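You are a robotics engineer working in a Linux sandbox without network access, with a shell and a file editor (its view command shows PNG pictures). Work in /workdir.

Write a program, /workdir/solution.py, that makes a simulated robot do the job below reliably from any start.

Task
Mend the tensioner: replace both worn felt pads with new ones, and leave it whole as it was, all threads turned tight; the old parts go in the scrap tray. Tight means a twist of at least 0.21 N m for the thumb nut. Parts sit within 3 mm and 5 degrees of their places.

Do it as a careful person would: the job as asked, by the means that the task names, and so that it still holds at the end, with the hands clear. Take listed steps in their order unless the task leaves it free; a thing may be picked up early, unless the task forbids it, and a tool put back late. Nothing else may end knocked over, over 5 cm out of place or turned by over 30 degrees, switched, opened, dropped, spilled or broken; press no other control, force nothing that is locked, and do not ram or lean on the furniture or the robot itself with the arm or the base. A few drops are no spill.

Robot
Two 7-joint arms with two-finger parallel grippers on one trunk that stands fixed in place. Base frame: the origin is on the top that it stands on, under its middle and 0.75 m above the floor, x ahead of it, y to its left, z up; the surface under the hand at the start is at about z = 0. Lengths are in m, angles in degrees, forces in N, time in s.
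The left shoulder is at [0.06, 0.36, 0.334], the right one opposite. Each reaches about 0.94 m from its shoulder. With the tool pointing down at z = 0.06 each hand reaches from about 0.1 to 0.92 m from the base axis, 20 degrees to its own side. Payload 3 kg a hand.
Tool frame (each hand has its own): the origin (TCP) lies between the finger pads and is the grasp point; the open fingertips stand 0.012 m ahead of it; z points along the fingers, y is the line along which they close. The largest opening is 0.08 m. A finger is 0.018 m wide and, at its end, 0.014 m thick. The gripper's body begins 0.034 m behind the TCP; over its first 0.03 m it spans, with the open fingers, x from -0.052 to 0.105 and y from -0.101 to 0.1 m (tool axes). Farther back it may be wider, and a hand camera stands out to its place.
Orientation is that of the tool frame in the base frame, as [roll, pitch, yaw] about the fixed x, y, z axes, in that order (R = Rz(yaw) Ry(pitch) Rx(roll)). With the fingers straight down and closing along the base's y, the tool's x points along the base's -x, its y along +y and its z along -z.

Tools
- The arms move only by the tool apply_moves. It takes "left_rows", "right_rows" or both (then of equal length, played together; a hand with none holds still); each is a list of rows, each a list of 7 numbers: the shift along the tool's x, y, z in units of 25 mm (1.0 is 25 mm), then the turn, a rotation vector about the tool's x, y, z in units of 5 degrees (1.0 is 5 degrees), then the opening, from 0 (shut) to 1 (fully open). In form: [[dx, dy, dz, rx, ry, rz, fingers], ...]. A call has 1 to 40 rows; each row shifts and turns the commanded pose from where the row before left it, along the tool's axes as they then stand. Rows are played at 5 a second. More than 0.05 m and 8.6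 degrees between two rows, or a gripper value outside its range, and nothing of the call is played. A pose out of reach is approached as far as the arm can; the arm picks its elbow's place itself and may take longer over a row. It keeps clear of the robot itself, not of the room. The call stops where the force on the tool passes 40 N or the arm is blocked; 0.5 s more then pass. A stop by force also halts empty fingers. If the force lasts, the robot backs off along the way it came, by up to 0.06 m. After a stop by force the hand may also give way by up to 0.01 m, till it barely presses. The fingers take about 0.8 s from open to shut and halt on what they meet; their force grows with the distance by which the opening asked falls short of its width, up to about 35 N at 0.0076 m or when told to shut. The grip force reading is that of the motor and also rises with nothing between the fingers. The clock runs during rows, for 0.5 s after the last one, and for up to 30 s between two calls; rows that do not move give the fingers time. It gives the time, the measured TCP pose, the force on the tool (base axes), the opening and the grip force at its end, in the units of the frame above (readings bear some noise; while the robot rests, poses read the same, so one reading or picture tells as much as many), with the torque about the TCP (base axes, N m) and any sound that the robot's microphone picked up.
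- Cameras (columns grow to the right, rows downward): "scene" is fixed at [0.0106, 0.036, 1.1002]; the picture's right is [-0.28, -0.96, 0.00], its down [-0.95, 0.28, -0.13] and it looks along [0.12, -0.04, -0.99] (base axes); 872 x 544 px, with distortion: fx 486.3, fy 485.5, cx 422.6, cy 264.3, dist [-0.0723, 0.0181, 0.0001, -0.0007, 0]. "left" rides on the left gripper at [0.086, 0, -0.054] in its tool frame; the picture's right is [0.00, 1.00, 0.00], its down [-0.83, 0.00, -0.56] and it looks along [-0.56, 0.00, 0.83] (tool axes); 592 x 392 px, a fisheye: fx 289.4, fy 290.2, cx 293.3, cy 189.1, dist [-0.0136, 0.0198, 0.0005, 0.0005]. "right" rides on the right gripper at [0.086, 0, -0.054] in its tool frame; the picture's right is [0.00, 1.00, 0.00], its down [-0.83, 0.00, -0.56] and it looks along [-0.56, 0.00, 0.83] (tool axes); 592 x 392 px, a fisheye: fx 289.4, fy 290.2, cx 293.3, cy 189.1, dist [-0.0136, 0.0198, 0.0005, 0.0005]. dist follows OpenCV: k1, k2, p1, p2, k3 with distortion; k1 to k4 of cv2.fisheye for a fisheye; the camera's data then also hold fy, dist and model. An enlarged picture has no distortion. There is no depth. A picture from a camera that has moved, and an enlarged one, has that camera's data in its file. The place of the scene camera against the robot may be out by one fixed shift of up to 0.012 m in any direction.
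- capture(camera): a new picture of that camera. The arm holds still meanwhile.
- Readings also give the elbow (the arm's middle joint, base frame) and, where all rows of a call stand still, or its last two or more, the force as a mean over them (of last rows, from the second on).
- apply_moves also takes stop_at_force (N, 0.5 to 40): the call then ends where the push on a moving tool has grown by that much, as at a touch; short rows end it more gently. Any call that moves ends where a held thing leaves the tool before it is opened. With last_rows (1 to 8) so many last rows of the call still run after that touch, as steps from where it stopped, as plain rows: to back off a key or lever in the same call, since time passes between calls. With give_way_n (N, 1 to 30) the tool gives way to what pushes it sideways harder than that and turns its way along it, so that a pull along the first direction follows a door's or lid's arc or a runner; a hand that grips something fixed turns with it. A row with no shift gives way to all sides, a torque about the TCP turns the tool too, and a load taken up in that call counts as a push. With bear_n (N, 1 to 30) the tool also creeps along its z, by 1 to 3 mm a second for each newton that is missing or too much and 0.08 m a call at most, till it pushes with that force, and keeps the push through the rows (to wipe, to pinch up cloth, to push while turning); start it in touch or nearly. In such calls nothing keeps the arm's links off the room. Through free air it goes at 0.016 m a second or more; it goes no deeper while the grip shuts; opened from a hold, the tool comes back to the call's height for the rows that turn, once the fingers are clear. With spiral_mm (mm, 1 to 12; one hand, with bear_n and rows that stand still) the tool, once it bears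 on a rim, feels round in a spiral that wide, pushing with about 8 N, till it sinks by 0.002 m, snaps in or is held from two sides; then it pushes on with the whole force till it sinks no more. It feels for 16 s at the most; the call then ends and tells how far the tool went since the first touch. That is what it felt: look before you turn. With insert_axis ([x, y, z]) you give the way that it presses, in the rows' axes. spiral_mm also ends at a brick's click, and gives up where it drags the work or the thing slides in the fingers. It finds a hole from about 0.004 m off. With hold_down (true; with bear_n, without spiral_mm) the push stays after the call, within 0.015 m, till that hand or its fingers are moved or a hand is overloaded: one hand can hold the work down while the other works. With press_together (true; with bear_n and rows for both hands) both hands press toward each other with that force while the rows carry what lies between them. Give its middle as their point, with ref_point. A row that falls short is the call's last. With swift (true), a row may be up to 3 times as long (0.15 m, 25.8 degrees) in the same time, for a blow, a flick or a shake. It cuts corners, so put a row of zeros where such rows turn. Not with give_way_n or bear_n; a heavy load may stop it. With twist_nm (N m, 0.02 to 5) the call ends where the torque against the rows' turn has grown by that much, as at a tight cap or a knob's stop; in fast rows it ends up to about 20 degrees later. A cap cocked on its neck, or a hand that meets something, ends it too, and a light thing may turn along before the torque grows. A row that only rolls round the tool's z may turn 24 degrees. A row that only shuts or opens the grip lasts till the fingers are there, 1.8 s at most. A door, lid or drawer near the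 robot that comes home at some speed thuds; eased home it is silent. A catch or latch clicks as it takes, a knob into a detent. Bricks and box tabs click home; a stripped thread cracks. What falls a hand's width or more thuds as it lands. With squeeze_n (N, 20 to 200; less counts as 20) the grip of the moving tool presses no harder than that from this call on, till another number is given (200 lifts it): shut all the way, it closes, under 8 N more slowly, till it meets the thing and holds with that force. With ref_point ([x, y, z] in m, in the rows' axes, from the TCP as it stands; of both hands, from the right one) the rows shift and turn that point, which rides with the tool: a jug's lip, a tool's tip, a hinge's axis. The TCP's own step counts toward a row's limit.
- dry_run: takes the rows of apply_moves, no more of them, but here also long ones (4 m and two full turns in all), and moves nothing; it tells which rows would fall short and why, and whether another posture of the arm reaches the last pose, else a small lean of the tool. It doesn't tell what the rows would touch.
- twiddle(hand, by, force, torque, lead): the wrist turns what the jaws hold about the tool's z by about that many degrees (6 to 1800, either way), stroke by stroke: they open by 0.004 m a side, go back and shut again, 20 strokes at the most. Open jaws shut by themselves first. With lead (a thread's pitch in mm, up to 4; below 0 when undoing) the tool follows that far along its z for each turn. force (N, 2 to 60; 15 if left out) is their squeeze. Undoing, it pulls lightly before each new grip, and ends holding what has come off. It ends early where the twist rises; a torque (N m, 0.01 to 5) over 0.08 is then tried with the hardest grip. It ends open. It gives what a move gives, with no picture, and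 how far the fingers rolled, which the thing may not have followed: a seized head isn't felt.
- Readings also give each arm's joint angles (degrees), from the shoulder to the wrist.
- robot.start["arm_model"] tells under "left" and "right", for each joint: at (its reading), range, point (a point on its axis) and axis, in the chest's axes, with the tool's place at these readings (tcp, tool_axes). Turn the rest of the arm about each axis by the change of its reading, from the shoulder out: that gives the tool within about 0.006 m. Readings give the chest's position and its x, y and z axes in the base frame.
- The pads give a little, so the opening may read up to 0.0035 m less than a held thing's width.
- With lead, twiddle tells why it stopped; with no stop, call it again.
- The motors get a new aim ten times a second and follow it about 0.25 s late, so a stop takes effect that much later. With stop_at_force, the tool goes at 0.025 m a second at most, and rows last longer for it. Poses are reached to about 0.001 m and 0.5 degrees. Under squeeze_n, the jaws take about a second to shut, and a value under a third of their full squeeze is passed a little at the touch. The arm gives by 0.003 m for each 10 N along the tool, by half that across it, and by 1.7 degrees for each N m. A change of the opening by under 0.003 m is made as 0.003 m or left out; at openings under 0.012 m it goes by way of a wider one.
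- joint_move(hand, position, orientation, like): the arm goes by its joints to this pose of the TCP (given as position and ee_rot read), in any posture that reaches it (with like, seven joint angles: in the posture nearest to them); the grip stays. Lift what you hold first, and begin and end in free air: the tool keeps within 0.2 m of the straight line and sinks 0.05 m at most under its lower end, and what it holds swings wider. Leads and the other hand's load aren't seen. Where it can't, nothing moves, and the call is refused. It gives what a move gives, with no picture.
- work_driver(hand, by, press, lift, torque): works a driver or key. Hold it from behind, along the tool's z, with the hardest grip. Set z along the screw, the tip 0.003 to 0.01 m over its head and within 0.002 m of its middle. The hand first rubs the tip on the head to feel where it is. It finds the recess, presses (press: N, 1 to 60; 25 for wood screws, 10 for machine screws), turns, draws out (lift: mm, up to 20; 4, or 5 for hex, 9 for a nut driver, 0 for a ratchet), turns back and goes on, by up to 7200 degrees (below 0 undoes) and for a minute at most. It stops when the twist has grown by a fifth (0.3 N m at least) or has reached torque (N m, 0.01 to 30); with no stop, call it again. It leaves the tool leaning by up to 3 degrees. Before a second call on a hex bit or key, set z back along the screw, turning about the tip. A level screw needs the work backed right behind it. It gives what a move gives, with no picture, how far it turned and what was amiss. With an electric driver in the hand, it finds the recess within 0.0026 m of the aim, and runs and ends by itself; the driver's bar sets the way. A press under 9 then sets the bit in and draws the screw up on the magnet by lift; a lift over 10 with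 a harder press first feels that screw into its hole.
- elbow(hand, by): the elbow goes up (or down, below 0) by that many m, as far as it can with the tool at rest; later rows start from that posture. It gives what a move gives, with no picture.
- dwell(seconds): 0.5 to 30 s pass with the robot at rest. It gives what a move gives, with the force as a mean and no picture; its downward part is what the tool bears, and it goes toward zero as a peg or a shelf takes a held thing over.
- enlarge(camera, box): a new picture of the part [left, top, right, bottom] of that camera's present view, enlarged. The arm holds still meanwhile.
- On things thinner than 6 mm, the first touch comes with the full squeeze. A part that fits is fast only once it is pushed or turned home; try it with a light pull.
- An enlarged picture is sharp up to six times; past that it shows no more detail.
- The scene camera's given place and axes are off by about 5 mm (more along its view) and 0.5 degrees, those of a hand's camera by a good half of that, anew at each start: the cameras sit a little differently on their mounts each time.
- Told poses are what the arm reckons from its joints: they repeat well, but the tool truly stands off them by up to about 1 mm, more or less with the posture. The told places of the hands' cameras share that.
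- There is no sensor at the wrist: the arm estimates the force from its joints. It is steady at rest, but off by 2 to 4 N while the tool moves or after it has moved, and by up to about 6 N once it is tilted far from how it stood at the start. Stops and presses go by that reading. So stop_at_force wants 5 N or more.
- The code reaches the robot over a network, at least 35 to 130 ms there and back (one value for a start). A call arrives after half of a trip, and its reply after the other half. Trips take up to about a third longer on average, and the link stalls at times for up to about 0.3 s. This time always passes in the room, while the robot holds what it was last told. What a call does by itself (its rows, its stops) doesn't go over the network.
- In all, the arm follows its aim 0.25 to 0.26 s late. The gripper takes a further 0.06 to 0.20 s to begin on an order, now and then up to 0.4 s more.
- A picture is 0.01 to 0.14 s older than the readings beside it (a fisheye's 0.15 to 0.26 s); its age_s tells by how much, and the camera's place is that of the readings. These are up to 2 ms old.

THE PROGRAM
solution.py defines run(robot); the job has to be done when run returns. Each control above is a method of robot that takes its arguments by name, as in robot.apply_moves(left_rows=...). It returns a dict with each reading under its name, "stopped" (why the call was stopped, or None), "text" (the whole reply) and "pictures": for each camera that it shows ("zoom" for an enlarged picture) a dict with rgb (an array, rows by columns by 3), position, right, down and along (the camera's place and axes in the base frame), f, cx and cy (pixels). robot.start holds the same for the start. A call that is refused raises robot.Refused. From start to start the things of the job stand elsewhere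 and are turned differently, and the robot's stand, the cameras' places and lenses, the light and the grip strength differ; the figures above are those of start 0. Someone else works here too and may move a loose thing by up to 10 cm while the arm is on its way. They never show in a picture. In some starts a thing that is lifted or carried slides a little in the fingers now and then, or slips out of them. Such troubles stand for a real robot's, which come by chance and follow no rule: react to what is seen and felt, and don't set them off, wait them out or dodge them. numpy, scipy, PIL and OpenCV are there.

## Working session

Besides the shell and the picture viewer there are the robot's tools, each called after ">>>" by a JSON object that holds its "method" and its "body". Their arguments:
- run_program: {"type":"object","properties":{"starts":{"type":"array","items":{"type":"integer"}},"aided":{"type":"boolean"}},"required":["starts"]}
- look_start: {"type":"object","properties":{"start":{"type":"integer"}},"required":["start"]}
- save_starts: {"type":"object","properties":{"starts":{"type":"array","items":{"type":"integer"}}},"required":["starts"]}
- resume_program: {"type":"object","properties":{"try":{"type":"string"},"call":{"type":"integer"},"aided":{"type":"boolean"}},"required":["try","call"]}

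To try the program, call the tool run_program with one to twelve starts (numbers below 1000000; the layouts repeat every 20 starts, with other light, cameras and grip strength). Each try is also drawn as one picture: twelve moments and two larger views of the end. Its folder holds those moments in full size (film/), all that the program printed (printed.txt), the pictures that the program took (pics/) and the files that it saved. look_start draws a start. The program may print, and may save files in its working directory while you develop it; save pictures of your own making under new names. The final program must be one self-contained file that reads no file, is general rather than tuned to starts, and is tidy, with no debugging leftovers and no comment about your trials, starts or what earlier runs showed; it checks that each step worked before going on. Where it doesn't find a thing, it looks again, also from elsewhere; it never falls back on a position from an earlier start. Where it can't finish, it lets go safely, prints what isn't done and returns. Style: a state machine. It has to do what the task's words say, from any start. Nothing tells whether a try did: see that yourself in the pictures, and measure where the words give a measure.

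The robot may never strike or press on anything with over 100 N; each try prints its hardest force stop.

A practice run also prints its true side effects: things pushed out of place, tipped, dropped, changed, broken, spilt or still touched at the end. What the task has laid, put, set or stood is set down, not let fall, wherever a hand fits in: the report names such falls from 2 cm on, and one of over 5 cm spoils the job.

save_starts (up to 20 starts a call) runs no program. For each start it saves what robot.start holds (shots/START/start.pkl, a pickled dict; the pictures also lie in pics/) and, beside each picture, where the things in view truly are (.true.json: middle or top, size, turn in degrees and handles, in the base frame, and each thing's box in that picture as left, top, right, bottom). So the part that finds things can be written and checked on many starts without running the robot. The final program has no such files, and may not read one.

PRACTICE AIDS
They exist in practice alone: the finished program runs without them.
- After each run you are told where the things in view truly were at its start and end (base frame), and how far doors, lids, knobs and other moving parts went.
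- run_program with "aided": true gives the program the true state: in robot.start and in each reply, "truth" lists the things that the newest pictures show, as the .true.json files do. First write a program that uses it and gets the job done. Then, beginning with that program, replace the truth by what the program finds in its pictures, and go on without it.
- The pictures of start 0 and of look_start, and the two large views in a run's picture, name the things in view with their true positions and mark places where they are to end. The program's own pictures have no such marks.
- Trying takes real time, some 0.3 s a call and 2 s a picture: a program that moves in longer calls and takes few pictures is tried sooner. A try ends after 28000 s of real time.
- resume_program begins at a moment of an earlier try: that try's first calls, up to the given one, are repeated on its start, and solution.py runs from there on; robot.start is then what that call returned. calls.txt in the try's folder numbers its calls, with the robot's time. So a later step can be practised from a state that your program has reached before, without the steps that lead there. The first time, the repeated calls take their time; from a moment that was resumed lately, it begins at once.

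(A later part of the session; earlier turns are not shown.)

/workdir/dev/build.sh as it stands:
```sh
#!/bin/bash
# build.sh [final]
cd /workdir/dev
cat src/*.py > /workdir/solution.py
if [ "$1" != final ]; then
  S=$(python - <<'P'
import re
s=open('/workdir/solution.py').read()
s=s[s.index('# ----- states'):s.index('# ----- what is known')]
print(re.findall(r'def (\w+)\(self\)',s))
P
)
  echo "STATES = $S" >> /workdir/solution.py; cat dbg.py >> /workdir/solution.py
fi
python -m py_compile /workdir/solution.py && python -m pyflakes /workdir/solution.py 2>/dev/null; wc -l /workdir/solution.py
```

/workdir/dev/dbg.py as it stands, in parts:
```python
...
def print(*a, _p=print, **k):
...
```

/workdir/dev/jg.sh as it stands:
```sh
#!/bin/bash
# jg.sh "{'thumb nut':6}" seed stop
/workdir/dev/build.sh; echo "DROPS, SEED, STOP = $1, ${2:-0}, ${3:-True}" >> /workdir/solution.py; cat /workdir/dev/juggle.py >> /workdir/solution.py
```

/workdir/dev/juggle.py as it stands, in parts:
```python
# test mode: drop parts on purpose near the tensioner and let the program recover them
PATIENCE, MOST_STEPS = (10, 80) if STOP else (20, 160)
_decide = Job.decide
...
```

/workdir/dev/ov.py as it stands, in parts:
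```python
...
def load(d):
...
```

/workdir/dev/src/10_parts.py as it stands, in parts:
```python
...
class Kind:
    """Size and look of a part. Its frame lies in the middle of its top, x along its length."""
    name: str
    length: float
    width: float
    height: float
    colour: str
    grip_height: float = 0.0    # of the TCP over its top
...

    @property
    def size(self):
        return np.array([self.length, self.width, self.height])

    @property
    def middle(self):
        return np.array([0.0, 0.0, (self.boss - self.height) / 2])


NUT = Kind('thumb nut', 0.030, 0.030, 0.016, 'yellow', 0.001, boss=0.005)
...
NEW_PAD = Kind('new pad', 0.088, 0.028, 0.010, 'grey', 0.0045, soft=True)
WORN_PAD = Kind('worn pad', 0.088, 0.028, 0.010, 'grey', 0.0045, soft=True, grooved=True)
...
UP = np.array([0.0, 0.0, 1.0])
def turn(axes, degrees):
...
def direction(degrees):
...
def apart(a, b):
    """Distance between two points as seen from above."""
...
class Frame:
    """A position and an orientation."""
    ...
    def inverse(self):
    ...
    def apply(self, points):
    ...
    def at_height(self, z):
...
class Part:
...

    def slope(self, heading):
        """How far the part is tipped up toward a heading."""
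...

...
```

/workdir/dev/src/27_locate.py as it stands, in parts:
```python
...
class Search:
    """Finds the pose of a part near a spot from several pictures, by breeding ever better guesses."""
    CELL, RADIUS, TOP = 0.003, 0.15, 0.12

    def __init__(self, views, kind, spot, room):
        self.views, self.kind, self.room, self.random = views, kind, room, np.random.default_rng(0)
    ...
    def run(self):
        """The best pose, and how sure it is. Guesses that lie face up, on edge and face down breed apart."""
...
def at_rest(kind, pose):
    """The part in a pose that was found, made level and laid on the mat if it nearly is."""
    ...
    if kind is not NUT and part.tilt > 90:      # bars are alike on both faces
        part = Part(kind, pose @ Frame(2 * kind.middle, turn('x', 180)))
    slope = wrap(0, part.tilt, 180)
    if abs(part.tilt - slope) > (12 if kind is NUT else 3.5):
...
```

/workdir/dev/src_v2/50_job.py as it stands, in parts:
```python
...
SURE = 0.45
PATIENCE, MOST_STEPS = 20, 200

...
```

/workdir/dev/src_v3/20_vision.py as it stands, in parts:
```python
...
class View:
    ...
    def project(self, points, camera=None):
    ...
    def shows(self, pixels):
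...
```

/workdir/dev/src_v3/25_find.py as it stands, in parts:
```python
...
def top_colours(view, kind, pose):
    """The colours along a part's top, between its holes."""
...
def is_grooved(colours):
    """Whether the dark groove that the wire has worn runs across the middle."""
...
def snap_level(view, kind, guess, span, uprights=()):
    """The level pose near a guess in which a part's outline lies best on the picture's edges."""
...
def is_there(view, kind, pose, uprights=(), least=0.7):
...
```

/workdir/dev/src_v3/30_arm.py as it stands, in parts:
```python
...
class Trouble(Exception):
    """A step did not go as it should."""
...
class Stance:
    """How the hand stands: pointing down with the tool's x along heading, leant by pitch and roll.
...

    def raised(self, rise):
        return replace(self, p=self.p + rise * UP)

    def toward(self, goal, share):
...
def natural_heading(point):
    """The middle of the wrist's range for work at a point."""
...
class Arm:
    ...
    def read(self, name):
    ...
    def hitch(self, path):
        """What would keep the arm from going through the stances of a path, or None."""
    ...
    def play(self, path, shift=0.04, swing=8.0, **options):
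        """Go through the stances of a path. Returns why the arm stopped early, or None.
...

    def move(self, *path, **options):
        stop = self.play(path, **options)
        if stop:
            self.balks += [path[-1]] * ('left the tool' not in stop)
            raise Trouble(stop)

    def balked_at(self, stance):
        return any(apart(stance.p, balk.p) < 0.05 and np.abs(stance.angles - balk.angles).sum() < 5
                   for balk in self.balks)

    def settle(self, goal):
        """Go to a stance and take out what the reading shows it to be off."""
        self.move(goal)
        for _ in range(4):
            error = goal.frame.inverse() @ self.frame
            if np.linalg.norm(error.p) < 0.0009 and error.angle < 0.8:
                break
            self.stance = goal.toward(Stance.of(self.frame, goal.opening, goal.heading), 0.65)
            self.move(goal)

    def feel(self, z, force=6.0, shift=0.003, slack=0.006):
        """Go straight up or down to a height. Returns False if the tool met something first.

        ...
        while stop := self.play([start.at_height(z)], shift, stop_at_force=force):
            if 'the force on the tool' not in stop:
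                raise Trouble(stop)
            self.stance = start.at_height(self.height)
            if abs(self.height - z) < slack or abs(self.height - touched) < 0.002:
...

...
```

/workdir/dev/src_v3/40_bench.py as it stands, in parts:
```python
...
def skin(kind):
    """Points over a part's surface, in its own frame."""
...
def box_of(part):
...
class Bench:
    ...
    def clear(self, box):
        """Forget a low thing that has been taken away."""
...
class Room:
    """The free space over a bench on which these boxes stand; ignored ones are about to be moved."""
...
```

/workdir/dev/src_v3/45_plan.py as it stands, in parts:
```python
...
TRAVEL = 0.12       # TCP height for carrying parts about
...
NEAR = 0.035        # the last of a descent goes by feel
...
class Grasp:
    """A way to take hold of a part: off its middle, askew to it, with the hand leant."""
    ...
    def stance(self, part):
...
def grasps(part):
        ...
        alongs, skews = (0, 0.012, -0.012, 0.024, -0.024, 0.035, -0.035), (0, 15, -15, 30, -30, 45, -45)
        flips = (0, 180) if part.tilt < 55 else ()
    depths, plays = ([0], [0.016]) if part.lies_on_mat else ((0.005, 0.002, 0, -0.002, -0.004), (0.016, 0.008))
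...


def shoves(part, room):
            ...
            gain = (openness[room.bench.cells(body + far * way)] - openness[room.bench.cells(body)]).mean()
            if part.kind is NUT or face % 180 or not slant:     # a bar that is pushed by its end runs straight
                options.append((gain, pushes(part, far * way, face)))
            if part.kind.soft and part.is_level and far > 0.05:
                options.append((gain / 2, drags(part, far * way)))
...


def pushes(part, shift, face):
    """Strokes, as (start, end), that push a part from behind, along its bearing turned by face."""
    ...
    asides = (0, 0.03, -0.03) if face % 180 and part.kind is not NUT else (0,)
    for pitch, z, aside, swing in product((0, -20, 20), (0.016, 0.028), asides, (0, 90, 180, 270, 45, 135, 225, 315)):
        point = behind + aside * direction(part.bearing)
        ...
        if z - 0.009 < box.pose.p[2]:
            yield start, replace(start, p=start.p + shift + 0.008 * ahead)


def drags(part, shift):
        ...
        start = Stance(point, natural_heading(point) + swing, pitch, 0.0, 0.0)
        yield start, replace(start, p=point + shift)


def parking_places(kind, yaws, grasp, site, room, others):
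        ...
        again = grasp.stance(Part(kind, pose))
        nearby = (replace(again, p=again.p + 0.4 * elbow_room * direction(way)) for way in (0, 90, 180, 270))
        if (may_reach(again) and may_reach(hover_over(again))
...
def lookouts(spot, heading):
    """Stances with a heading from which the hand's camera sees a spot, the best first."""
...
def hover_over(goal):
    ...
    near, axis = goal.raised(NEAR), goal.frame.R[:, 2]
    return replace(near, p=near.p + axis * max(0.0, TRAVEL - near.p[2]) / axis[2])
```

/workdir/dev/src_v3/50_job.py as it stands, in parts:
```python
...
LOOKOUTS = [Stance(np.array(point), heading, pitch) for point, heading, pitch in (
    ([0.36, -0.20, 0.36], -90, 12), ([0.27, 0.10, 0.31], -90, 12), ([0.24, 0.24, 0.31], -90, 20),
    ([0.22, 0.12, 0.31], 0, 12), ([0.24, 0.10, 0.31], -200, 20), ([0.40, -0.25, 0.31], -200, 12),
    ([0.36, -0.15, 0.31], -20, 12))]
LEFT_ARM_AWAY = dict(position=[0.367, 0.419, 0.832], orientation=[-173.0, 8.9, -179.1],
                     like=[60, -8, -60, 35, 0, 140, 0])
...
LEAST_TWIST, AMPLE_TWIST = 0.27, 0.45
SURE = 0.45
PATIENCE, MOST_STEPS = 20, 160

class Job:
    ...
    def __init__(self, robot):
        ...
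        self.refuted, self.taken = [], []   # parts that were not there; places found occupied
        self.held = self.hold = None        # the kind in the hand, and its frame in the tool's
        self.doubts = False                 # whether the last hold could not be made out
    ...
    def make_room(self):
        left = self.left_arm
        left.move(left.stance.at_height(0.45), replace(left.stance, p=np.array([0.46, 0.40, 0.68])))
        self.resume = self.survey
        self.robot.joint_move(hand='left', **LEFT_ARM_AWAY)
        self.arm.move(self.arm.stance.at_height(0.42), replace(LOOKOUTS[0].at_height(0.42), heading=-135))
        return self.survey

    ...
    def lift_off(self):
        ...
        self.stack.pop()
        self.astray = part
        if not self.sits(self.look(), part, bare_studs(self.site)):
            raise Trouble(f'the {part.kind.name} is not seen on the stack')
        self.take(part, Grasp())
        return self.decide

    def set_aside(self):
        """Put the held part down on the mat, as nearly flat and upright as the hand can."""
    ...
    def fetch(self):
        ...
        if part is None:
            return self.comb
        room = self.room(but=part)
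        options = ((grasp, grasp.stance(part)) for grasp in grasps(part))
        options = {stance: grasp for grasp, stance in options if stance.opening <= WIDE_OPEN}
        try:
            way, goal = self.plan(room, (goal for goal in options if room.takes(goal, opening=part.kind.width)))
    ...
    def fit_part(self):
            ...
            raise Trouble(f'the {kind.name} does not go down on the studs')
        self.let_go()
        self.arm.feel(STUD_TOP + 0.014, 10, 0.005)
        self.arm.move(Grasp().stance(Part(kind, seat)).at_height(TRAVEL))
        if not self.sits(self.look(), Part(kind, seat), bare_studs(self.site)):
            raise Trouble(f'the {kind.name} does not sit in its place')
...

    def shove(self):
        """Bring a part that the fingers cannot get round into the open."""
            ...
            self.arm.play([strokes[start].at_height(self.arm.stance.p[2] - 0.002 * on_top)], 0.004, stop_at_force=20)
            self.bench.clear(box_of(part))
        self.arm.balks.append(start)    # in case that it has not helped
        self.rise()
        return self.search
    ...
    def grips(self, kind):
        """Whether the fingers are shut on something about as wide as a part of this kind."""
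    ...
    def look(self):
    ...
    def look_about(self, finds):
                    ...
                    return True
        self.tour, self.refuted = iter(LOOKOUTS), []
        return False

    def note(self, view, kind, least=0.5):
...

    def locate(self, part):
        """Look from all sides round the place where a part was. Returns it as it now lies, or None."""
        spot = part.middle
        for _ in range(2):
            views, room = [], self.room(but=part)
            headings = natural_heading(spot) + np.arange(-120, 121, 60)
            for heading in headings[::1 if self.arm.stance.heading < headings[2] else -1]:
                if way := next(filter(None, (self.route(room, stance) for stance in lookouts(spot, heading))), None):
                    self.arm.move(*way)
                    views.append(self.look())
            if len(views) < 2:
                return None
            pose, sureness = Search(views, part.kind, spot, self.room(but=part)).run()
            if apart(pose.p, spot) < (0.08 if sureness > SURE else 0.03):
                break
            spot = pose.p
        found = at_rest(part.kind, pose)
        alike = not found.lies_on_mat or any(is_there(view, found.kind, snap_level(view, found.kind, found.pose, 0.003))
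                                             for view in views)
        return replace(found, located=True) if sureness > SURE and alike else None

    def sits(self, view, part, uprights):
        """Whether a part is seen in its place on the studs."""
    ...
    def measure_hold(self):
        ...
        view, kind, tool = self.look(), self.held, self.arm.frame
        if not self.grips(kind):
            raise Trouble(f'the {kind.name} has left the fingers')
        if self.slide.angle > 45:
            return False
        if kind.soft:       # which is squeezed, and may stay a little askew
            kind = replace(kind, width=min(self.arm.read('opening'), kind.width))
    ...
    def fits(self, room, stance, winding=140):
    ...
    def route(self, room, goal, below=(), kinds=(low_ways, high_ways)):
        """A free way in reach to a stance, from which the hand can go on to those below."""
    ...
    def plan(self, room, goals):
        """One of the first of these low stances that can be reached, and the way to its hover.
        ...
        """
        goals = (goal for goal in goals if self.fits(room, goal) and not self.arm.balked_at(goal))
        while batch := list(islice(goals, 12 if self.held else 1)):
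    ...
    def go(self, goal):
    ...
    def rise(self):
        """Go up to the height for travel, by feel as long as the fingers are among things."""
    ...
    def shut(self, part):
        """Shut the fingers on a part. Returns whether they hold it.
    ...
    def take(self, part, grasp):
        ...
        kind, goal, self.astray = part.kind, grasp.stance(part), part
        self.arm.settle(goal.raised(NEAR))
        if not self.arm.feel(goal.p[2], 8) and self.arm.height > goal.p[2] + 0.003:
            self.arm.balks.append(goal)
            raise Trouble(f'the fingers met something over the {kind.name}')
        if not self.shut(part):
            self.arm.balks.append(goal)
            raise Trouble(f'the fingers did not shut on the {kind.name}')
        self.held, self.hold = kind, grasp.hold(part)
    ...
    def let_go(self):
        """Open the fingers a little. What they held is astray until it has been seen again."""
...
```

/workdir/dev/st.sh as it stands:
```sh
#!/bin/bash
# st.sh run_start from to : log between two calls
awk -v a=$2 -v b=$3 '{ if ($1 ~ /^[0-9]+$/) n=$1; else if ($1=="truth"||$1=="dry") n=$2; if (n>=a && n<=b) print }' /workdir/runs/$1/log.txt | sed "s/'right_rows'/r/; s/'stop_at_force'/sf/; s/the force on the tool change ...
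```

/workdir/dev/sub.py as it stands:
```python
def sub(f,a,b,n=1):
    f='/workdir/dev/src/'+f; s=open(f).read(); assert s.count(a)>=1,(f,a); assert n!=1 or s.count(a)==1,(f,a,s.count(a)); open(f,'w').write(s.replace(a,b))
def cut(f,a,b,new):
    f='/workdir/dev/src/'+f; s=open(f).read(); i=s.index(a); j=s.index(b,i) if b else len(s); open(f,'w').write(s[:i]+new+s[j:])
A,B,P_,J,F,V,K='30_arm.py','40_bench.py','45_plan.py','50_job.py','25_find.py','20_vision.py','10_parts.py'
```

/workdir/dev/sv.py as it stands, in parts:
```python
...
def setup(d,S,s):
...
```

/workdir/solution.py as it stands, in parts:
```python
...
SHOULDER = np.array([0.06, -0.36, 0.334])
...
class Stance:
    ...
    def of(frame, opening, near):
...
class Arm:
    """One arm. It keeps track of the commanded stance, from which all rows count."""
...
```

```bash
cd /workdir/dev/src; python - <<'P'
exec(open('../sub.py').read()); L='27_locate.py'
# 1 start
sub(J,'''        left = self.left_arm
        left.move(left.stance.at_height(0.45), replace(left.stance, p=np.array([0.46, 0.40, 0.68])))
        self.resume = self.survey
        self.robot.joint_move(hand='left', **LEFT_ARM_AWAY)
        self.arm.move(self.arm.stance.at_height(0.42), replace(LOOKOUTS[0].at_height(0.42), heading=-135))
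''','''        left, right = (arm.stance.shifted(OFF_THE_WALL) for arm in (self.left_arm, self.arm))
        self.left_arm.move(left, left.at_height(0.45), replace(left, p=np.array([0.46, 0.40, 0.68])))
        self.resume = self.survey
        self.robot.joint_move(hand='left', **LEFT_ARM_AWAY)
        self.arm.move(right, right.at_height(0.42), replace(LOOKOUTS[0].at_height(0.42), heading=-135))
''')
sub(J,"LEFT_ARM_AWAY = dict","OFF_THE_WALL = np.array([-0.04, 0.0, 0.035])\nLEFT_ARM_AWAY = dict")
sub(A,'''    def raised(self, rise):
        return replace(self, p=self.p + rise * UP)
''','''    def shifted(self, shift):
        return replace(self, p=self.p + shift)

    def raised(self, rise):
        return self.shifted(rise * UP)

    def is_among(self, others):
        return any(apart(self.p, other.p) < 0.05 and np.abs(self.angles - other.angles).sum() < 5 for other in others)
''')
sub(P_,"yield start, replace(start, p=start.p + shift + 0.008 * ahead)","yield start, start.shifted(shift + 0.008 * ahead)")
sub(P_,"yield start, replace(start, p=point + shift)","yield start, start.shifted(shift)")
sub(P_,"replace(again, p=again.p + 0.4 * elbow_room * direction(way))","again.shifted(0.4 * elbow_room * direction(way))")
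sub(P_,"replace(near, p=near.p + axis * max(0.0, TRAVEL - near.p[2]) / axis[2])","near.shifted(axis * max(0.0, TRAVEL - near.p[2]) / axis[2])")
# 2 balks, unwinding
cut(A,"    def move(self, *path","    def settle",'''    def move(self, *path, **options):
        if stop := self.play(path, **options):
            self.fail(stop, path[-1])

    def fail(self, stop, goal):
        if 'left the tool' not in stop:
            self.balks.append(goal)
        raise Trouble(stop)

    def unwind(self):
        """While the arm is jammed so that it cannot rise, turn the wrist toward the middle of its range."""
        for _ in range(6):
            here = self.stance
            if self.hitch([here.raised(0.03)]) is None:
                break
            swing = np.clip(natural_heading(here.p) - here.heading, -15, 15)
            self.play([replace(here, heading=here.heading + swing)], stop_at_force=10)

''')
sub(A,'''            if 'the force on the tool' not in stop:
                raise Trouble(stop)
''','''            if 'the force on the tool' not in stop:
                self.fail(stop, start.at_height(z))
''')
sub(J,'''            self.let_go()
        self.rise()
        return self.decide if self.held is None''','''            self.let_go()
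        self.arm.unwind()
        self.rise()
        return self.decide if self.held is None''')
# 3 tried
sub(J,"if self.fits(room, goal) and not self.arm.balked_at(goal))","if self.fits(room, goal) and not goal.is_among(self.arm.balks + self.tried))")
sub(J,"        self.held = self.hold = None        # the kind","        self.tried = []                     # grasps and shoves that have not got the part that is sought\n        self.held = self.hold = None        # the kind")
sub(J,'''        self.astray = part
        way, start = self.plan(room, strokes)
        self.arm.move(*way, start.raised(NEAR))
''','''        self.astray = part
        if all(start.is_among(self.tried) for start in strokes):
            self.tried = []
        way, start = self.plan(room, strokes)
        self.tried.append(start)
        self.arm.move(*way, start.raised(NEAR))
''')
sub(J,"        self.arm.balks.append(start)    # in case that it has not helped\n","")
sub(J,'''        self.arm.settle(goal.raised(NEAR))
        if not self.arm.feel(goal.p[2], 8) and self.arm.height > goal.p[2] + 0.003:
            self.arm.balks.append(goal)
''','''        self.tried.append(goal)
        self.arm.settle(goal.raised(NEAR))
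        if not self.arm.feel(goal.p[2], 8) and self.arm.height > goal.p[2] + 0.003:
''')
sub(J,'''        if not self.shut(part):
            self.arm.balks.append(goal)
''','''        if not self.shut(part):
''')
sub(J,'''        self.tour, self.refuted = iter(LOOKOUTS), []
        self.bench.clear(box_of(part))
        on_studs''','''        self.bench.clear(box_of(part))
        on_studs''')
sub(J,'''        if not self.grips(kind):
            raise Trouble(f'the {kind.name} has left the fingers')

    def put_down''','''        if not self.grips(kind):
            raise Trouble(f'the {kind.name} has left the fingers')
        self.tour, self.refuted, self.tried = iter(LOOKOUTS), [], []

    def put_down''')
# 4 toppling
sub(K,'''    @property
    def lies_on_mat(self):''','''    @property
    def is_on_edge(self):
        return self.kind is not NUT and self.tilt > 55

    @property
    def lies_on_mat(self):''')
sub(P_,"flips = (0, 180) if part.tilt < 55 else ()","flips = () if part.is_on_edge else (0, 180)")
sub(P_,'''            if part.kind is NUT or face % 180 or not slant:     # a bar that is pushed by its end runs straight
                options.append((gain, pushes(part, far * way, face)))
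''','''            if part.is_on_edge and face % 180 and far < 0.05:   # it topples when pushed at its top
                options.append((gain + 1, pushes(part, far * way, face, [box_of(part).pose.p[2] + 0.005])))
            if part.kind is NUT or face % 180 or not slant:     # a bar that is pushed by its end runs straight
                options.append((gain, pushes(part, far * way, face, (0.016, 0.028))))
''')
sub(P_,"def pushes(part, shift, face):","def pushes(part, shift, face, heights):")
sub(P_,"product((0, -20, 20), (0.016, 0.028), asides,","product((0, -20, 20), heights, asides,")
# 5 identity
cut(J,"    def locate(self, part):","    def sits(",'''    def locate(self, part):
        """Look from all sides round the place where a part was. Returns it as it now lies, or None."""
        spot, room = part.middle, self.room(but=part)
        for _ in range(2):
            views, headings = [], natural_heading(spot) + np.arange(-120, 121, 60)
            for heading in headings[::1 if self.arm.stance.heading < headings[2] else -1]:
                if way := next(filter(None, (self.route(room, stance) for stance in lookouts(spot, heading))), None):
                    self.arm.move(*way)
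                    views.append(self.look())
            if len(views) < 2:
                return None
            room = self.room(but=part)
            found, is_sure = make_out(views, part.kind, spot, room)
            if apart(found.middle, spot) < (0.08 if is_sure else 0.03):
                break
            spot = found.middle
        return found if is_sure else None

''')
sub(J,"SURE = 0.45\n","")
open(L,'a').write('''
def resembles(views, part):
    """Whether the pictures agree that a part is of its kind. Pads differ only by the groove."""
    kind, verdicts = part.kind, []
    if part.lies_on_mat and not any(is_there(view, kind, snap_level(view, kind, part.pose, 0.003)) for view in views):
        return False
    for view, pose in product(views, (part.pose, part.turned_over.pose)):
        eye = pose.inverse().apply(view.camera.p)
        if kind.soft and eye[2] > 0.4 * np.linalg.norm(eye) and view.shows(view.project(pose.apply(skin(kind)))).all():
            verdicts.append(is_grooved(top_colours(view, kind, pose)) == kind.grooved)
    return np.mean(verdicts or [True]) >= 0.5


def make_out(views, kind, spot, room):
    """The likeliest part of a kind near a spot, and whether it is sure. Other things like it are passed over."""
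    for _ in range(3):
        pose, sureness = Search(views, kind, spot, room).run()
        part = replace(at_rest(kind, pose), located=True)
        if sureness < Search.SURE or resembles(views, part):
            return part, sureness >= Search.SURE
        room = Room(room.bench, [*room.boxes, box_of(part)])
    return part, False

''')
sub(L,"    CELL, RADIUS, TOP = 0.003, 0.15, 0.12\n","    CELL, RADIUS, TOP = 0.003, 0.15, 0.12\n    SURE = 0.45\n")
sub(L,"        part = Part(kind, pose @ Frame(2 * kind.middle, turn('x', 180)))\n","        part = part.turned_over\n")
sub(K,'''    def slope(self, heading):''','''    @property
    def turned_over(self):
        return Part(self.kind, self.pose @ Frame(2 * self.kind.middle, turn('x', 180)))

    def slope(self, heading):''')
P
tail -c 300 27_locate.py | cat -A | tail -4; cd ..; ./build.sh; cat > t_id.py <<'E'
import sys,time; exec(open('/workdir/dev/sv.py').read().rsplit("if __name__",1)[0])
from collections import Counter
C=Counter()
for r in sys.argv[1:]:
    d='/workdir/runs/'+r; S=load(d)
    for i,s in enumerate(S['searches']):
        if 'pad' not in s['kind'] or s['sure']<.45 or not s['truth']: continue
        vs,kind,room=setup(d,S,s); part=at_rest(kind,Frame(s['p'],s['R'])); c=part.middle
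        tr=[t for t in s['truth'] if 'felt' in t['name']]
        if not tr: continue
        t=min(tr,key=lambda t:np.linalg.norm(np.array(t['centre'])-c))
        if np.linalg.norm(np.array(t['centre'])-c)>.008: continue
        worn='worn' in t['name']; a=resembles(vs,Part(WORN_PAD,part.pose)); b=resembles(vs,Part(NEW_PAD,part.pose))
        k=('worn' if worn else 'new','edge' if part.is_on_edge else 'mat' if part.lies_on_mat else 'other',bool(a),bool(b)); C[k]+=1
        if (a,b)!=(worn,not worn): print(r,i,k,(c*1000).round(),round(part.tilt))
print(C)
E
python t_id.py 037_start50{1,2,3,4,5,8} 027_start421 027_start424 027_start427 036_start440
```

```text
            return part, sureness >= Search.SURE$
        room = Room(room.bench, [*room.boxes, box_of(part)])$
    return part, False$
$
2036 /workdir/solution.py
Counter({('worn', 'other', True, False): 146, ('worn', 'edge', True, False): 22, ('new', 'other', False, True): 18, ('new', 'mat', False, True): 14, ('worn', 'mat', True, False): 4})
```

```bash
cd /workdir/dev/src; python - <<'P'
exec(open('../sub.py').read()); L='27_locate.py'
sub(J,'''            return self.comb
        room = self.room(but=part)
''','''            return self.comb
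        if part.kind is not NUT and part.tilt < 20 and apart(part.middle, self.site.p) < 0.005:
            return self.press_home
        room = self.room(but=part)
''')
sub(J,'''    def shove(self):''','''    def press_home(self):
        """Press down a part that has slipped back onto the studs, where it may hang askew, to lift it anew."""
        part = self.sought
        seat = self.seat([*self.stack, part.kind])
        self.go(Stance(seat.at_height(TRAVEL).p, seat.yaw, opening=0.0))
        self.loose.remove(part)
        self.stack.append(part.kind)
        self.arm.feel(seat.p[2] + 0.0125, 10)
        self.rise()
        return self.lift_off

    def shove(self):''')
sub(J,"PATIENCE, MOST_STEPS = 20, 160","PATIENCE, MOST_STEPS = 20, 200")
P
cd ..; sed -i 's/else (20, 160)/else (20, 200)/' juggle.py; ./jg.sh "{'wire guard':1,'pressure plate':1,'worn pad':1,'new pad':1}" 5 False
```

```text
2049 /workdir/solution.py
```

>>> {"method": "run_program", "body": {"starts": [502,503,505,508,509,510], "aided": true}}

```text
start 502: the program ran to its end; ended at 1258 s after 857 calls; force stops 0; side effects: none; picture: runs/042_start502/film.png
truly, at the start (base frame, m): felt pad middle [0.188, 0.248, 0.005], turned -31.0 degrees; felt pad middle [0.382, 0.24, 0.005], turned 130.0 degrees; pressure plate middle [0.287, 0.08, 0.052], turned -90.0 degrees; wire guard middle [0.287, 0.08, 0.06], turned -90.0 degrees; thumb nut middle [0.287, 0.112, 0.072], turned -90.0 degrees; thumb nut middle [0.287, 0.048, 0.072], turned -90.0 degrees; worn felt pad middle [0.287, 0.08, 0.033], turned -90.0 degrees; worn felt pad middle [0.287, 0.08, 0.043], turned -90.0 degrees; scrap tray top [0.307, -0.21, 0.004], turned -90.0 degrees; leaflet middle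 [0.54, 0.002, 0.133], turned -88.0 degrees; stock carton middle [0.647, -0.44, 0.05], turned -87.0 degrees
truly, at the end (base frame, m): felt pad middle [0.287, 0.081, 0.033], turned -91.0 degrees; felt pad middle [0.287, 0.081, 0.043], turned -90.0 degrees; pressure plate middle [0.288, 0.08, 0.052], turned -90.0 degrees; wire guard middle [0.287, 0.08, 0.06], turned -90.0 degrees; thumb nut middle [0.287, 0.048, 0.072], turned 176.0 degrees; thumb nut middle [0.287, 0.112, 0.072], turned -114.0 degrees; worn felt pad middle [0.311, -0.191, 0.009], turned 180.0 degrees; worn felt pad middle [0.29, -0.232, 0.009], turned 0.0 degrees; scrap tray top [0.307, -0.21, 0.004], turned -90.0 degrees; scrap tray middle [0.307, -0.21, 0.014], turned -90.0 degrees; leaflet middle [0.54, 0.002, 0.133], turned -88.0 degrees
A thumb nut is tight, at 0.53 N m.
A thumb nut is tight, at 0.36 N m.
The tensioner is mended.

start 503: the program ran to its end; ended at 1062 s after 1009 calls; force stops 0; side effects: none; picture: runs/042_start503/film.png
truly, at the start (base frame, m): felt pad middle [0.119, 0.167, 0.005], turned -85.0 degrees; felt pad middle [0.403, 0.154, 0.005], turned -73.0 degrees; pressure plate middle [0.287, -0.02, 0.052], turned -90.0 degrees; wire guard middle [0.287, -0.02, 0.06], turned -90.0 degrees; thumb nut middle [0.287, 0.012, 0.072], turned -90.0 degrees; thumb nut middle [0.287, -0.052, 0.072], turned -90.0 degrees; worn felt pad middle [0.287, -0.02, 0.033], turned -90.0 degrees; worn felt pad middle [0.287, -0.02, 0.043], turned -90.0 degrees; scrap tray top [0.307, -0.31, 0.004], turned -90.0 degrees; leaflet middle [0.589, -0.108, 0.133], turned -80.0 degrees; stock carton middle [0.647, -0.54, 0.05], turned -87.0 degrees; scrap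 tray middle [0.307, -0.31, 0.014], turned -90.0 degrees
truly, at the end (base frame, m): felt pad middle [0.119, 0.167, 0.005], turned -85.0 degrees; felt pad middle [0.232, -0.078, 0.005], turned -88.0 degrees; pressure plate middle [0.286, 0.222, 0.004], turned 180.0 degrees; wire guard middle [0.271, 0.147, 0.004], turned -179.0 degrees; thumb nut middle [0.19, 0.029, 0.008], turned 76.0 degrees; thumb nut middle [0.191, -0.046, 0.008], turned 73.0 degrees; worn felt pad middle [0.317, -0.332, 0.009], turned -179.0 degrees; worn felt pad middle [0.306, -0.292, 0.009], turned -179.0 degrees; scrap tray top [0.307, -0.31, 0.004], turned -90.0 degrees; scrap tray middle [0.307, -0.31, 0.014], turned -90.0 degrees; leaflet middle [0.589, -0.108, 0.133], turned -80.0 degrees
Not finished. On the studs: nothing; thumb nuts: off and off; worn pads in the tray: 2 of 2.

start 505: the program ran to its end; ended at 1506 s after 982 calls; force stops 3, the hardest at 40 N; side effects: none; picture: runs/042_start505/film.png
truly, at the start (base frame, m): felt pad middle [0.12, 0.102, 0.005], turned 104.0 degrees; felt pad middle [0.292, 0.202, 0.005], turned 26.0 degrees; wire guard middle [0.287, 0.03, 0.06], turned -90.0 degrees; thumb nut middle [0.287, 0.062, 0.072], turned -90.0 degrees; thumb nut middle [0.287, -0.002, 0.072], turned -90.0 degrees; worn felt pad middle [0.287, 0.03, 0.033], turned -90.0 degrees; worn felt pad middle [0.287, 0.03, 0.043], turned -90.0 degrees; scrap tray top [0.307, -0.26, 0.004], turned -90.0 degrees; leaflet middle [0.537, -0.1, 0.133], turned -103.0 degrees; stock carton middle [0.647, -0.49, 0.05], turned -87.0 degrees; scrap tray middle [0.307, -0.26, 0.014], turned -90.0 degrees
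truly, at the end (base frame, m): felt pad middle [0.288, 0.03, 0.033], turned -90.0 degrees; felt pad middle [0.287, 0.029, 0.043], turned 90.0 degrees; wire guard middle [0.288, 0.029, 0.06], turned -90.0 degrees; thumb nut middle [0.287, -0.002, 0.072], turned -171.0 degrees; thumb nut middle [0.287, 0.062, 0.072], turned -108.0 degrees; worn felt pad middle [0.308, -0.286, 0.009], turned 180.0 degrees; worn felt pad middle [0.308, -0.237, 0.009], turned 180.0 degrees; scrap tray top [0.307, -0.26, 0.004], turned -90.0 degrees; leaflet middle [0.537, -0.1, 0.133], turned -103.0 degrees; scrap tray middle [0.307, -0.26, 0.014], turned -90.0 degrees
A thumb nut is tight, at 0.35 N m.
A thumb nut is tight, at 0.55 N m.
The tensioner is mended.

start 508: the program ran to its end; ended at 1304 s after 848 calls; force stops 0; side effects: none; picture: runs/042_start508/film.png
truly, at the start (base frame, m): felt pad middle [0.361, 0.269, 0.005], turned 64.0 degrees; felt pad middle [0.152, 0.062, 0.005], turned -168.0 degrees; pressure plate middle [0.287, 0.08, 0.052], turned -90.0 degrees; wire guard middle [0.287, 0.08, 0.06], turned -90.0 degrees; thumb nut middle [0.287, 0.112, 0.072], turned -90.0 degrees; thumb nut middle [0.287, 0.048, 0.072], turned -90.0 degrees; worn felt pad middle [0.287, 0.08, 0.033], turned -90.0 degrees; worn felt pad middle [0.287, 0.08, 0.043], turned -90.0 degrees; scrap tray top [0.307, -0.21, 0.004], turned -90.0 degrees; leaflet middle [0.612, 0.175, 0.133], turned -85.0 degrees; scrap tray middle [0.307, -0.21, 0.014], turned -90.0 degrees
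truly, at the end (base frame, m): felt pad middle [0.288, 0.079, 0.043], turned 90.0 degrees; felt pad middle [0.287, 0.081, 0.033], turned 90.0 degrees; pressure plate middle [0.287, 0.08, 0.052], turned -90.0 degrees; wire guard middle [0.287, 0.079, 0.06], turned -90.0 degrees; thumb nut middle [0.287, 0.048, 0.072], turned -113.0 degrees; thumb nut middle [0.287, 0.112, 0.072], turned -100.0 degrees; worn felt pad middle [0.306, -0.235, 0.009], turned -180.0 degrees; worn felt pad middle [0.306, -0.186, 0.009], turned -180.0 degrees; scrap tray top [0.307, -0.21, 0.004], turned -90.0 degrees; scrap tray middle [0.307, -0.21, 0.014], turned -90.0 degrees
A thumb nut is tight, at 0.43 N m.
A thumb nut is tight, at 0.51 N m.
The tensioner is mended.

start 509: the program ran to its end; ended at 1355 s after 865 calls; force stops 3, the hardest at 40 N; side effects: none; picture: runs/042_start509/film.png
truly, at the start (base frame, m): felt pad middle [0.358, 0.208, 0.005], turned 172.0 degrees; felt pad middle [0.152, 0.034, 0.005], turned -11.0 degrees; pressure plate middle [0.287, 0.03, 0.052], turned -90.0 degrees; wire guard middle [0.287, 0.03, 0.06], turned -90.0 degrees; thumb nut middle [0.287, 0.062, 0.072], turned -90.0 degrees; thumb nut middle [0.287, -0.002, 0.072], turned -90.0 degrees; worn felt pad middle [0.287, 0.03, 0.033], turned -90.0 degrees; worn felt pad middle [0.287, 0.03, 0.043], turned -90.0 degrees; scrap tray top [0.307, -0.26, 0.004], turned -90.0 degrees; leaflet middle [0.588, -0.033, 0.133], turned -80.0 degrees; stock carton middle [0.647, -0.49, 0.05], turned -87.0 degrees; scrap tray middle [0.307, -0.26, 0.014], turned -90.0 degrees
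truly, at the end (base frame, m): felt pad middle [0.288, 0.031, 0.043], turned -90.0 degrees; felt pad middle [0.287, 0.031, 0.033], turned -91.0 degrees; pressure plate middle [0.287, 0.03, 0.052], turned -90.0 degrees; wire guard middle [0.287, 0.029, 0.06], turned -90.0 degrees; thumb nut middle [0.287, -0.002, 0.072], turned -112.0 degrees; thumb nut middle [0.287, 0.062, 0.072], turned -116.0 degrees; worn felt pad middle [0.329, -0.259, 0.018], turned -90.0 degrees; worn felt pad middle [0.308, -0.237, 0.009], turned 180.0 degrees; scrap tray top [0.307, -0.26, 0.004], turned -90.0 degrees; scrap tray middle [0.307, -0.26, 0.014], turned -90.0 degrees; leaflet middle [0.588, -0.033, 0.133], turned -80.0 degrees
A thumb nut is tight, at 0.35 N m.
A thumb nut is tight, at 0.54 N m.
The tensioner is mended.

start 510: the program ran to its end; ended at 1171 s after 870 calls; force stops 0; side effects: none; picture: runs/042_start510/film.png
truly, at the start (base frame, m): felt pad middle [0.225, 0.305, 0.005], turned 159.0 degrees; felt pad middle [0.353, 0.158, 0.005], turned 137.0 degrees; pressure plate middle [0.287, -0.02, 0.052], turned -90.0 degrees; wire guard middle [0.287, -0.02, 0.06], turned -90.0 degrees; thumb nut middle [0.287, 0.012, 0.072], turned -90.0 degrees; thumb nut middle [0.287, -0.052, 0.072], turned -90.0 degrees; worn felt pad middle [0.287, -0.02, 0.033], turned -90.0 degrees; worn felt pad middle [0.287, -0.02, 0.043], turned -90.0 degrees; scrap tray top [0.307, -0.31, 0.004], turned -90.0 degrees; leaflet middle [0.572, -0.074, 0.133], turned -92.0 degrees; scrap tray middle [0.307, -0.31, 0.014], turned -90.0 degrees; stock carton middle [0.647, -0.54, 0.05], turned -87.0 degrees
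truly, at the end (base frame, m): 
Not finished. On the studs: new pad, new pad; thumb nuts: off and off; worn pads in the tray: 2 of 2.
```

```bash
cd /workdir/dev; cat > dq.sh <<'E'
#!/bin/bash
# dq.sh run_start [n] [skip] : like dr.sh but compact, repeats merged
/workdir/dev/dr.sh $1 9999 | grep -v "take .* tilt 0 Grasp(0.0\|take .* tilt 0 Grasp(0, 0, 0, 0" | sed -E 's/\[([0-9]+) [0-9 ]*\] sure/#\1/; s/ held None.*//; s/STATE //; s/TROUBLE /T /; s/ \| .*\[28[6-8],[-0-9]*,(33|43|52|60)\][^ ]*$//' | awk '{k=$0; gsub(/[0-9]+/,"",k); if (k==p) n++; else {if (n) print "   x" n+1; n=0; print}; p=k} END {if (n) print "   x" n+1}' | cut -c1-120 | tail -n +$((${3:-0}+1)) | head -${2:-30}
E
chmod +x dq.sh; for s in 503 510; do echo == $s; ./dq.sh 042_start$s 32; done; grep -h "limit at 40" ../runs/042_start50[59]/log.txt | grep -v TROUBLE | cut -c1-130
```

```text
== 503
DROP wire guard 124 far 24 side 7
  wire guard #135 0.73 [227 29 10] tilt 164 bearing 87 | [228,28,10]/-93.0/162
  take wire guard tilt 16 Grasp(-0.035, 0, 0, 180, 0.005, 0.008)
DROP pressure plate 184 far 46 side -4
  pressure plate #195 0.72 [174 -31 17] tilt 160 bearing -127 | [175,-32,17]/-127.0/20
  take pressure plate tilt 20 Grasp(0.035, 0, 10, 0, 0.005, 0.016)
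DROP worn pad 243 far 36 side 6
  worn pad #254 0.71 [249 -14 18] tilt 1 bearing 93 | [287,-20,33]/-90.0/0 [250,-14,17]/-87.0/0
shove call 270 t448
  worn pad #280 0.68 [237 57 12] tilt 148 bearing -90 | [287,-20,33]/-90.0/0 [237,57,12]/-90.0/32
  take worn pad tilt 32 Grasp(-0.035, 0, 0, 0, 0.005, 0.016)
  take new pad tilt 0 Grasp(0, -15, 0, 0, 0, 0.016)
DROP new pad 332 far 41 side 1
  new pad #343 0.72 [235 -19 11] tilt 29 bearing -89 | [119,167,5]/-85.0/0 [236,-19,11]/-90.0/31
shove call 359 t576
  new pad #371 0.72 [232 -53 6] tilt 1 bearing -90 | [119,167,5]/-85.0/0 [233,-53,5]/-90.0/0
shove call 413 t663
T shove 428 the arm fell short
T recover 464 the arm fell short
   x16
== 510
DROP wire guard 129 far 18 side 0
  wire guard #140 0.62 [223 -23 12] tilt 171 bearing -63 | [222,-23,12]/-63.0/170
  take wire guard tilt 9 Grasp(-0.035, 0, 19, 0, -0.004, 0.016)
T fetch 162 the fingers did not shut on the wire guard
  wire guard #171 0.59 [216 -31 13] tilt 172 bearing -59 | [215,-30,12]/-59.0/172
  take wire guard tilt 8 Grasp(0.024, 30, 19, 0, 0, 0.016)
DROP pressure plate 218 far 53 side 4
  pressure plate #229 0.74 [223 -19 4] tilt 2 bearing -96
DROP worn pad 262 far 25 side -15
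  worn pad #273 0.67 [220 -46 14] tilt 177 bearing 110
  take worn pad tilt 0 Grasp(0, 45, 19, 180, 0, 0.016)
T discard 303 the held thing left the tool
DROP new pad 337 far 44 side 2
  new pad #348 0.69 [239 -21 16] tilt 173 bearing 104 | [225,305,5]/159.0/0 [353,158,5]/137.0/0
  take new pad tilt 7 Grasp(-0.035, 0, 30, 180, -0.002, 0.016)
shove call 518 t774
T shove 518 there is no room for the hand
  pressure plate #527 0.73 [223 -19 4] tilt 180 bearing -96
shove call 543 t796
T shove 543 there is no room for the hand
  pressure plate #552 0.73 [223 -19 4] tilt 3 bearing -95
shove call 568 t823
T shove 568 there is no room for the hand
  pressure plate #577 0.72 [223 -19 5] tilt 4 bearing -95
shove call 593 t851
T shove 593 there is no room for the hand
  pressure plate #602 0.72 [223 -19 4] tilt 3 bearing 84
shove call 618 t880
T shove 618 there is no room for the hand
  pressure plate #627 0.73 [223 -19 4] tilt 179 bearing 85
shove call 643 t908
T shove 643 there is no room for the hand
   215 t413.9 {'right_rows': 1} [208.3, 67.5, 24.9] [-179.9, -9.7, -73.0] F [0.2, -0.6, 1.3] Mz 0.03 op 0.0267 0.1  the force on t
   406 t681.6 {'right_rows': 1} [232.0, 37.6, 33.3] [-179.8, -19.0, -39.2] F [2.7, 2.2, 3.9] Mz 0.15 op 0.0309 0.1  the force on t
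   641 t989.7 {'right_rows': 1} [213.5, 22.3, 23.0] [179.8, -30.2, -36.4] F [1.5, -1.7, 1.6] Mz 0.1 op 0.0 25.2  the force on the 
   331 t581.0 {'right_rows': 18, 'stop_at_force': 20} [247.7, 45.5, 35.8] [-180.0, 20.1, -175.3] F [-0.5, -1.3, 1.6] Mz 0.2 op 0.0
   358 t623.2 {'right_rows': 18, 'stop_at_force': 20} [249.8, 92.7, 36.3] [179.8, -19.9, -10.6] F [0.4, -2.3, 4.1] Mz 0.16 op 0.0 
   507 t821.9 {'right_rows': 1} [212.8, 24.5, 26.4] [179.9, 9.8, -135.2] F [0.1, 0.5, 0.8] Mz 0.09 op 0.025 0.1  the force on the 
```

```bash
cd /workdir/dev; ./st.sh 042_start503 408 440 "see\|truth" 170 | awk 'NR<=9 || NR>=14' | cut -c1-170 | head -24; grep "STATE shove call 518" ../runs/042_start510/log.txt | cut -c60-300
```

```text
   408 t657.0 {r: 3} [319.4,-334.0,61.9] [165.7,-10.1,-179.9] F [-0.5,1.0,0.7] Mz 0.12 op 0.0266 2.2  
   409 t660.0 {r: 12,sf: 6.0} [319.0,-334.1,27.2] [165.7,-10.0,-179.9] F [-2.3,-0.5,0.4] Mz 0.34 op 0.0266 2.5  
   410 t661.0 {r: 1} [319.1,-334.1,27.2] [165.7,-10.0,-179.9] F [-2.2,-0.6,0.0] Mz 0.35 op 0.0375 0.0  
   411 t662.5 {r: 5} [328.6,-348.7,119.3] [165.7,-9.9,180.0] F [-1.9,1.6,-1.0] Mz -0.04 op 0.0375 0.0  
   412 t663.3 {r: 1} [328.6,-348.5,119.1] [165.7,-10.0,-179.9] F [-2.0,1.3,-0.6] Mz -0.04 op 0.0375 0.1  
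STATE decide call 413 t663 held None [] ['off','off'] [-1,-1] loose [('new pad',[232.0,-53.0]),('pressure plate',[286.0,223.0]),('wire guard',[270.0,147.0]),('thumb nut',
STATE fetch call 413 t663 held None [] ['off','off'] [-1,-1] loose [('new pad',[232.0,-53.0]),('pressure plate',[286.0,223.0]),('wire guard',[270.0,147.0]),('thumb nut',[
STATE shove call 413 t663 held None [] ['off','off'] [-1,-1] loose [('new pad',[232.0,-53.0]),('pressure plate',[286.0,223.0]),('wire guard',[270.0,147.0]),('thumb nut',[
   dry 414 (row 4: joint 1 at its end (1 is at the shoulder); short by 0.036 m and 3.0 degrees; anoth
   420 t673.2 {r: 21} [231.8,-52.6,59.0] [179.8,19.8,165.5] F [-1.2,1.5,-0.6] Mz 0.21 op 0.0 31.7  
   421 t676.5 {r: 15,sf: 6.0} [231.8,-52.6,24.3] [179.8,19.8,165.5] F [0.8,1.1,0.6] Mz 0.17 op 0.0 31.8 : TOUCH
   422 t677.6 {r: 3,sf: 6.0} [231.4,-52.5,23.9] [179.8,19.7,165.6] F [0.4,2.4,1.8] Mz 0.02 op 0.0 31.6  TOUCH
   423 t681.8 {r: 18,sf: 20} [231.7,-122.8,23.2] [179.6,19.7,165.4] F [-2.0,2.4,7.1] Mz 0.01 op 0.0 32.3  
   424 t683.4 {r: 5,sf: 15} [231.7,-123.6,46.3] [179.8,19.7,165.5] F [-0.3,0.9,0.7] Mz -0.25 op 0.0 31.8  
   425 t684.5 {r: 5} [231.5,-123.6,56.9] [179.8,19.8,165.5] F [-1.0,0.8,-0.6] Mz -0.19 op 0.0 31.7  
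   426 t685.2 {r: 5} [231.4,-123.6,56.8] [179.9,19.7,165.5] F [-0.9,0.8,-0.4] Mz -0.19 op 0.0 32.0  
   427 t686.0 {r: 5} [231.4,-123.6,56.8] [179.9,19.7,165.5] F [-0.9,1.0,-0.6] Mz -0.2 op 0.0 31.8  
   428 t686.8 {r: 5} [231.4,-123.6,56.8] [179.9,19.7,165.5] F [-1.0,0.8,-0.4] Mz -0.18 op 0.0 32.1  
TROUBLE shove 428 the arm fell short
STATE recover call 428 t687 held None [] ['off','off'] [-1,-1] loose [('pressure plate',[286.0,223.0]),('wire guard',[270.0,147.0]),('thumb nut',[189.0,29.0]),('thumb nut
   429 t687.5 {r: 1} [231.4,-123.6,56.8] [179.9,19.7,165.5] F [-0.9,0.9,-0.5] Mz -0.2 op 0.0 32.3  
   430 t688.5 {r: 1} [231.4,-123.6,56.8] [179.9,19.7,165.5] F [-0.9,0.8,-0.3] Mz -0.18 op 0.01 0.1  
   dry 431 (row 1: the arm would meet the robot's body; short by 0.03 m and 0.0 degrees; another post
   432 t689.3 {r: 2,sf: 10} [231.4,-123.6,56.8] [179.9,19.7,165.5] F [-0.9,0.9,-0.4] Mz -0.2 op 0.01 0.0  
'off'] [-1, -1] loose [('pressure plate', [223.0, -19.0]), ('wire guard', [135.0, 149.0]), ('thumb nut', [207.0, 105.0]), ('thumb nut', [193.0, -44.0]), ('new pad', [514.0, -269.0]), ('new pad', [485.0, -237.0])] dry 67 cpu70
```

```bash
cd /workdir/dev; ./build.sh final; cat >> ../solution.py <<'E'

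def run(robot):
    arm = Arm(robot, 'right'); arm.stance = Stance.of(arm.frame, 0.0, -90)
    print(arm.read('joint angles'))
    def opts(h):
        out = h.p - SHOULDER; out[2] = 0; out /= np.linalg.norm(out); side = np.cross(UP, out)
        return dict(up=h.raised(.03), level=replace(h, roll=0, pitch=h.pitch-np.clip(h.pitch,-8,8)), turn=replace(h, heading=h.heading+np.clip(natural_heading(h.p)-h.heading,-15,15)), out=replace(h, p=h.p+.02*out), l=replace(h, p=h.p+.02*side), r=replace(h, p=h.p-.02*side), down=h.raised(-.015))
    for k in range(5):
        o = opts(arm.stance); ok = [n for n, g in o.items() if not arm.hitch([g])]
        if not ok: break
        print(ok, arm.play([o[ok[0]]]), arm.read('position'), arm.read('joint angles'))
    print(arm.play([replace(arm.stance, pitch=0).at_height(.15), Stance(np.array([.33,-.15,.4]), -90)]), arm.read('joint angles'))
    t = arm.read('position'); r = robot.joint_move(hand='right', position=[.33,-.15,.4], orientation=[180,0,-90], like=[35,-10,0,120,0,70,-55])
    print(r['t'], r['right_joint angles'], r['right_position'], r['text'][-300:])
E
```

```text
1965 /workdir/solution.py
```

>>> {"method": "resume_program", "body": {"try": "042_start503", "call": 428, "aided": true}}

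```text
start 503: the program ran to its end; ended at 702 s after 42 calls; force stops 0; side effects: none; picture: runs/043_start503/film.png
truly, at the start (base frame, m): felt pad middle [0.119, 0.167, 0.005], turned -85.0 degrees; felt pad middle [0.403, 0.154, 0.005], turned -73.0 degrees; pressure plate middle [0.287, -0.02, 0.052], turned -90.0 degrees; wire guard middle [0.287, -0.02, 0.06], turned -90.0 degrees; thumb nut middle [0.287, 0.012, 0.072], turned -90.0 degrees; thumb nut middle [0.287, -0.052, 0.072], turned -90.0 degrees; worn felt pad middle [0.287, -0.02, 0.033], turned -90.0 degrees; worn felt pad middle [0.287, -0.02, 0.043], turned -90.0 degrees; scrap tray top [0.307, -0.31, 0.004], turned -90.0 degrees; leaflet middle [0.589, -0.108, 0.133], turned -80.0 degrees; stock carton middle [0.647, -0.54, 0.05], turned -87.0 degrees; scrap tray middle [0.307, -0.31, 0.014], turned -90.0 degrees
truly, at the end (base frame, m): felt pad middle [0.119, 0.167, 0.005], turned -85.0 degrees; felt pad middle [0.232, -0.078, 0.005], turned -88.0 degrees; pressure plate middle [0.286, 0.222, 0.004], turned 180.0 degrees; wire guard middle [0.271, 0.147, 0.004], turned -179.0 degrees; thumb nut middle [0.19, 0.029, 0.008], turned 76.0 degrees; thumb nut middle [0.191, -0.046, 0.008], turned 73.0 degrees; worn felt pad middle [0.317, -0.332, 0.009], turned -179.0 degrees; worn felt pad middle [0.306, -0.292, 0.009], turned -179.0 degrees; scrap tray top [0.307, -0.31, 0.004], turned -90.0 degrees; leaflet middle [0.589, -0.108, 0.133], turned -80.0 degrees; scrap tray middle [0.307, -0.31, 0.014], turned -90.0 degrees
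[-41.9, -22.2, 103.1, 173.2, -38.7, -3.9, 116.2]
['level', 'out', 'l', 'r', 'down'] None [0.231, -0.1236, 0.057] [-56.2, -12.9, 109.2, 172.6, -40.7, -1.8, 109.0]
['level', 'turn', 'out', 'l', 'r', 'down'] None [0.2312, -0.124, 0.0573] [-94.2, -5.0, 144.1, 173.3, -24.2, 1.0, 88.8]
['up', 'level', 'turn', 'out', 'l', 'r', 'down'] None [0.2309, -0.1243, 0.0867] [-87.6, 6.2, 131.8, 173.2, -41.9, 11.9, 100.0]
['up', 'level', 'turn', 'out', 'l', 'r', 'down'] None [0.2309, -0.1237, 0.1169] [-90.5, 18.1, 133.2, 173.7, -45.3, 23.2, 101.1]
['up', 'level', 'turn', 'out', 'l', 'r', 'down'] None [0.2309, -0.1246, 0.1464] [-92.1, 28.4, 135.3, 173.8, -44.6, 33.5, 100.2]
None [-74.9, 65.8, 134.4, 141.7, -40.6, 93.9, -11.2]
701.8 [36.1, -39.6, 1.5, 145.2, 1.1, 74.5, -53.2] [0.3293, -0.1495, 0.3994] 1.1, -0.8]
right_moment: [0.28, -0.33, 0.01]
right_opening: 0.0795
right_finger_force: 0.1
right_joint angles: [36.1, -39.6, 1.5, 145.2, 1.1, 74.5, -53.2]
right_elbow: [-0.0529, -0.4399, 0.6301]
chest position: [-0.0002, 0.0001, 0.3339]
chest axes: [[1.0, 0.0, 0.0], [0.0, 1.0, 0.0], [0.0, 0.0, 1.0]]
```

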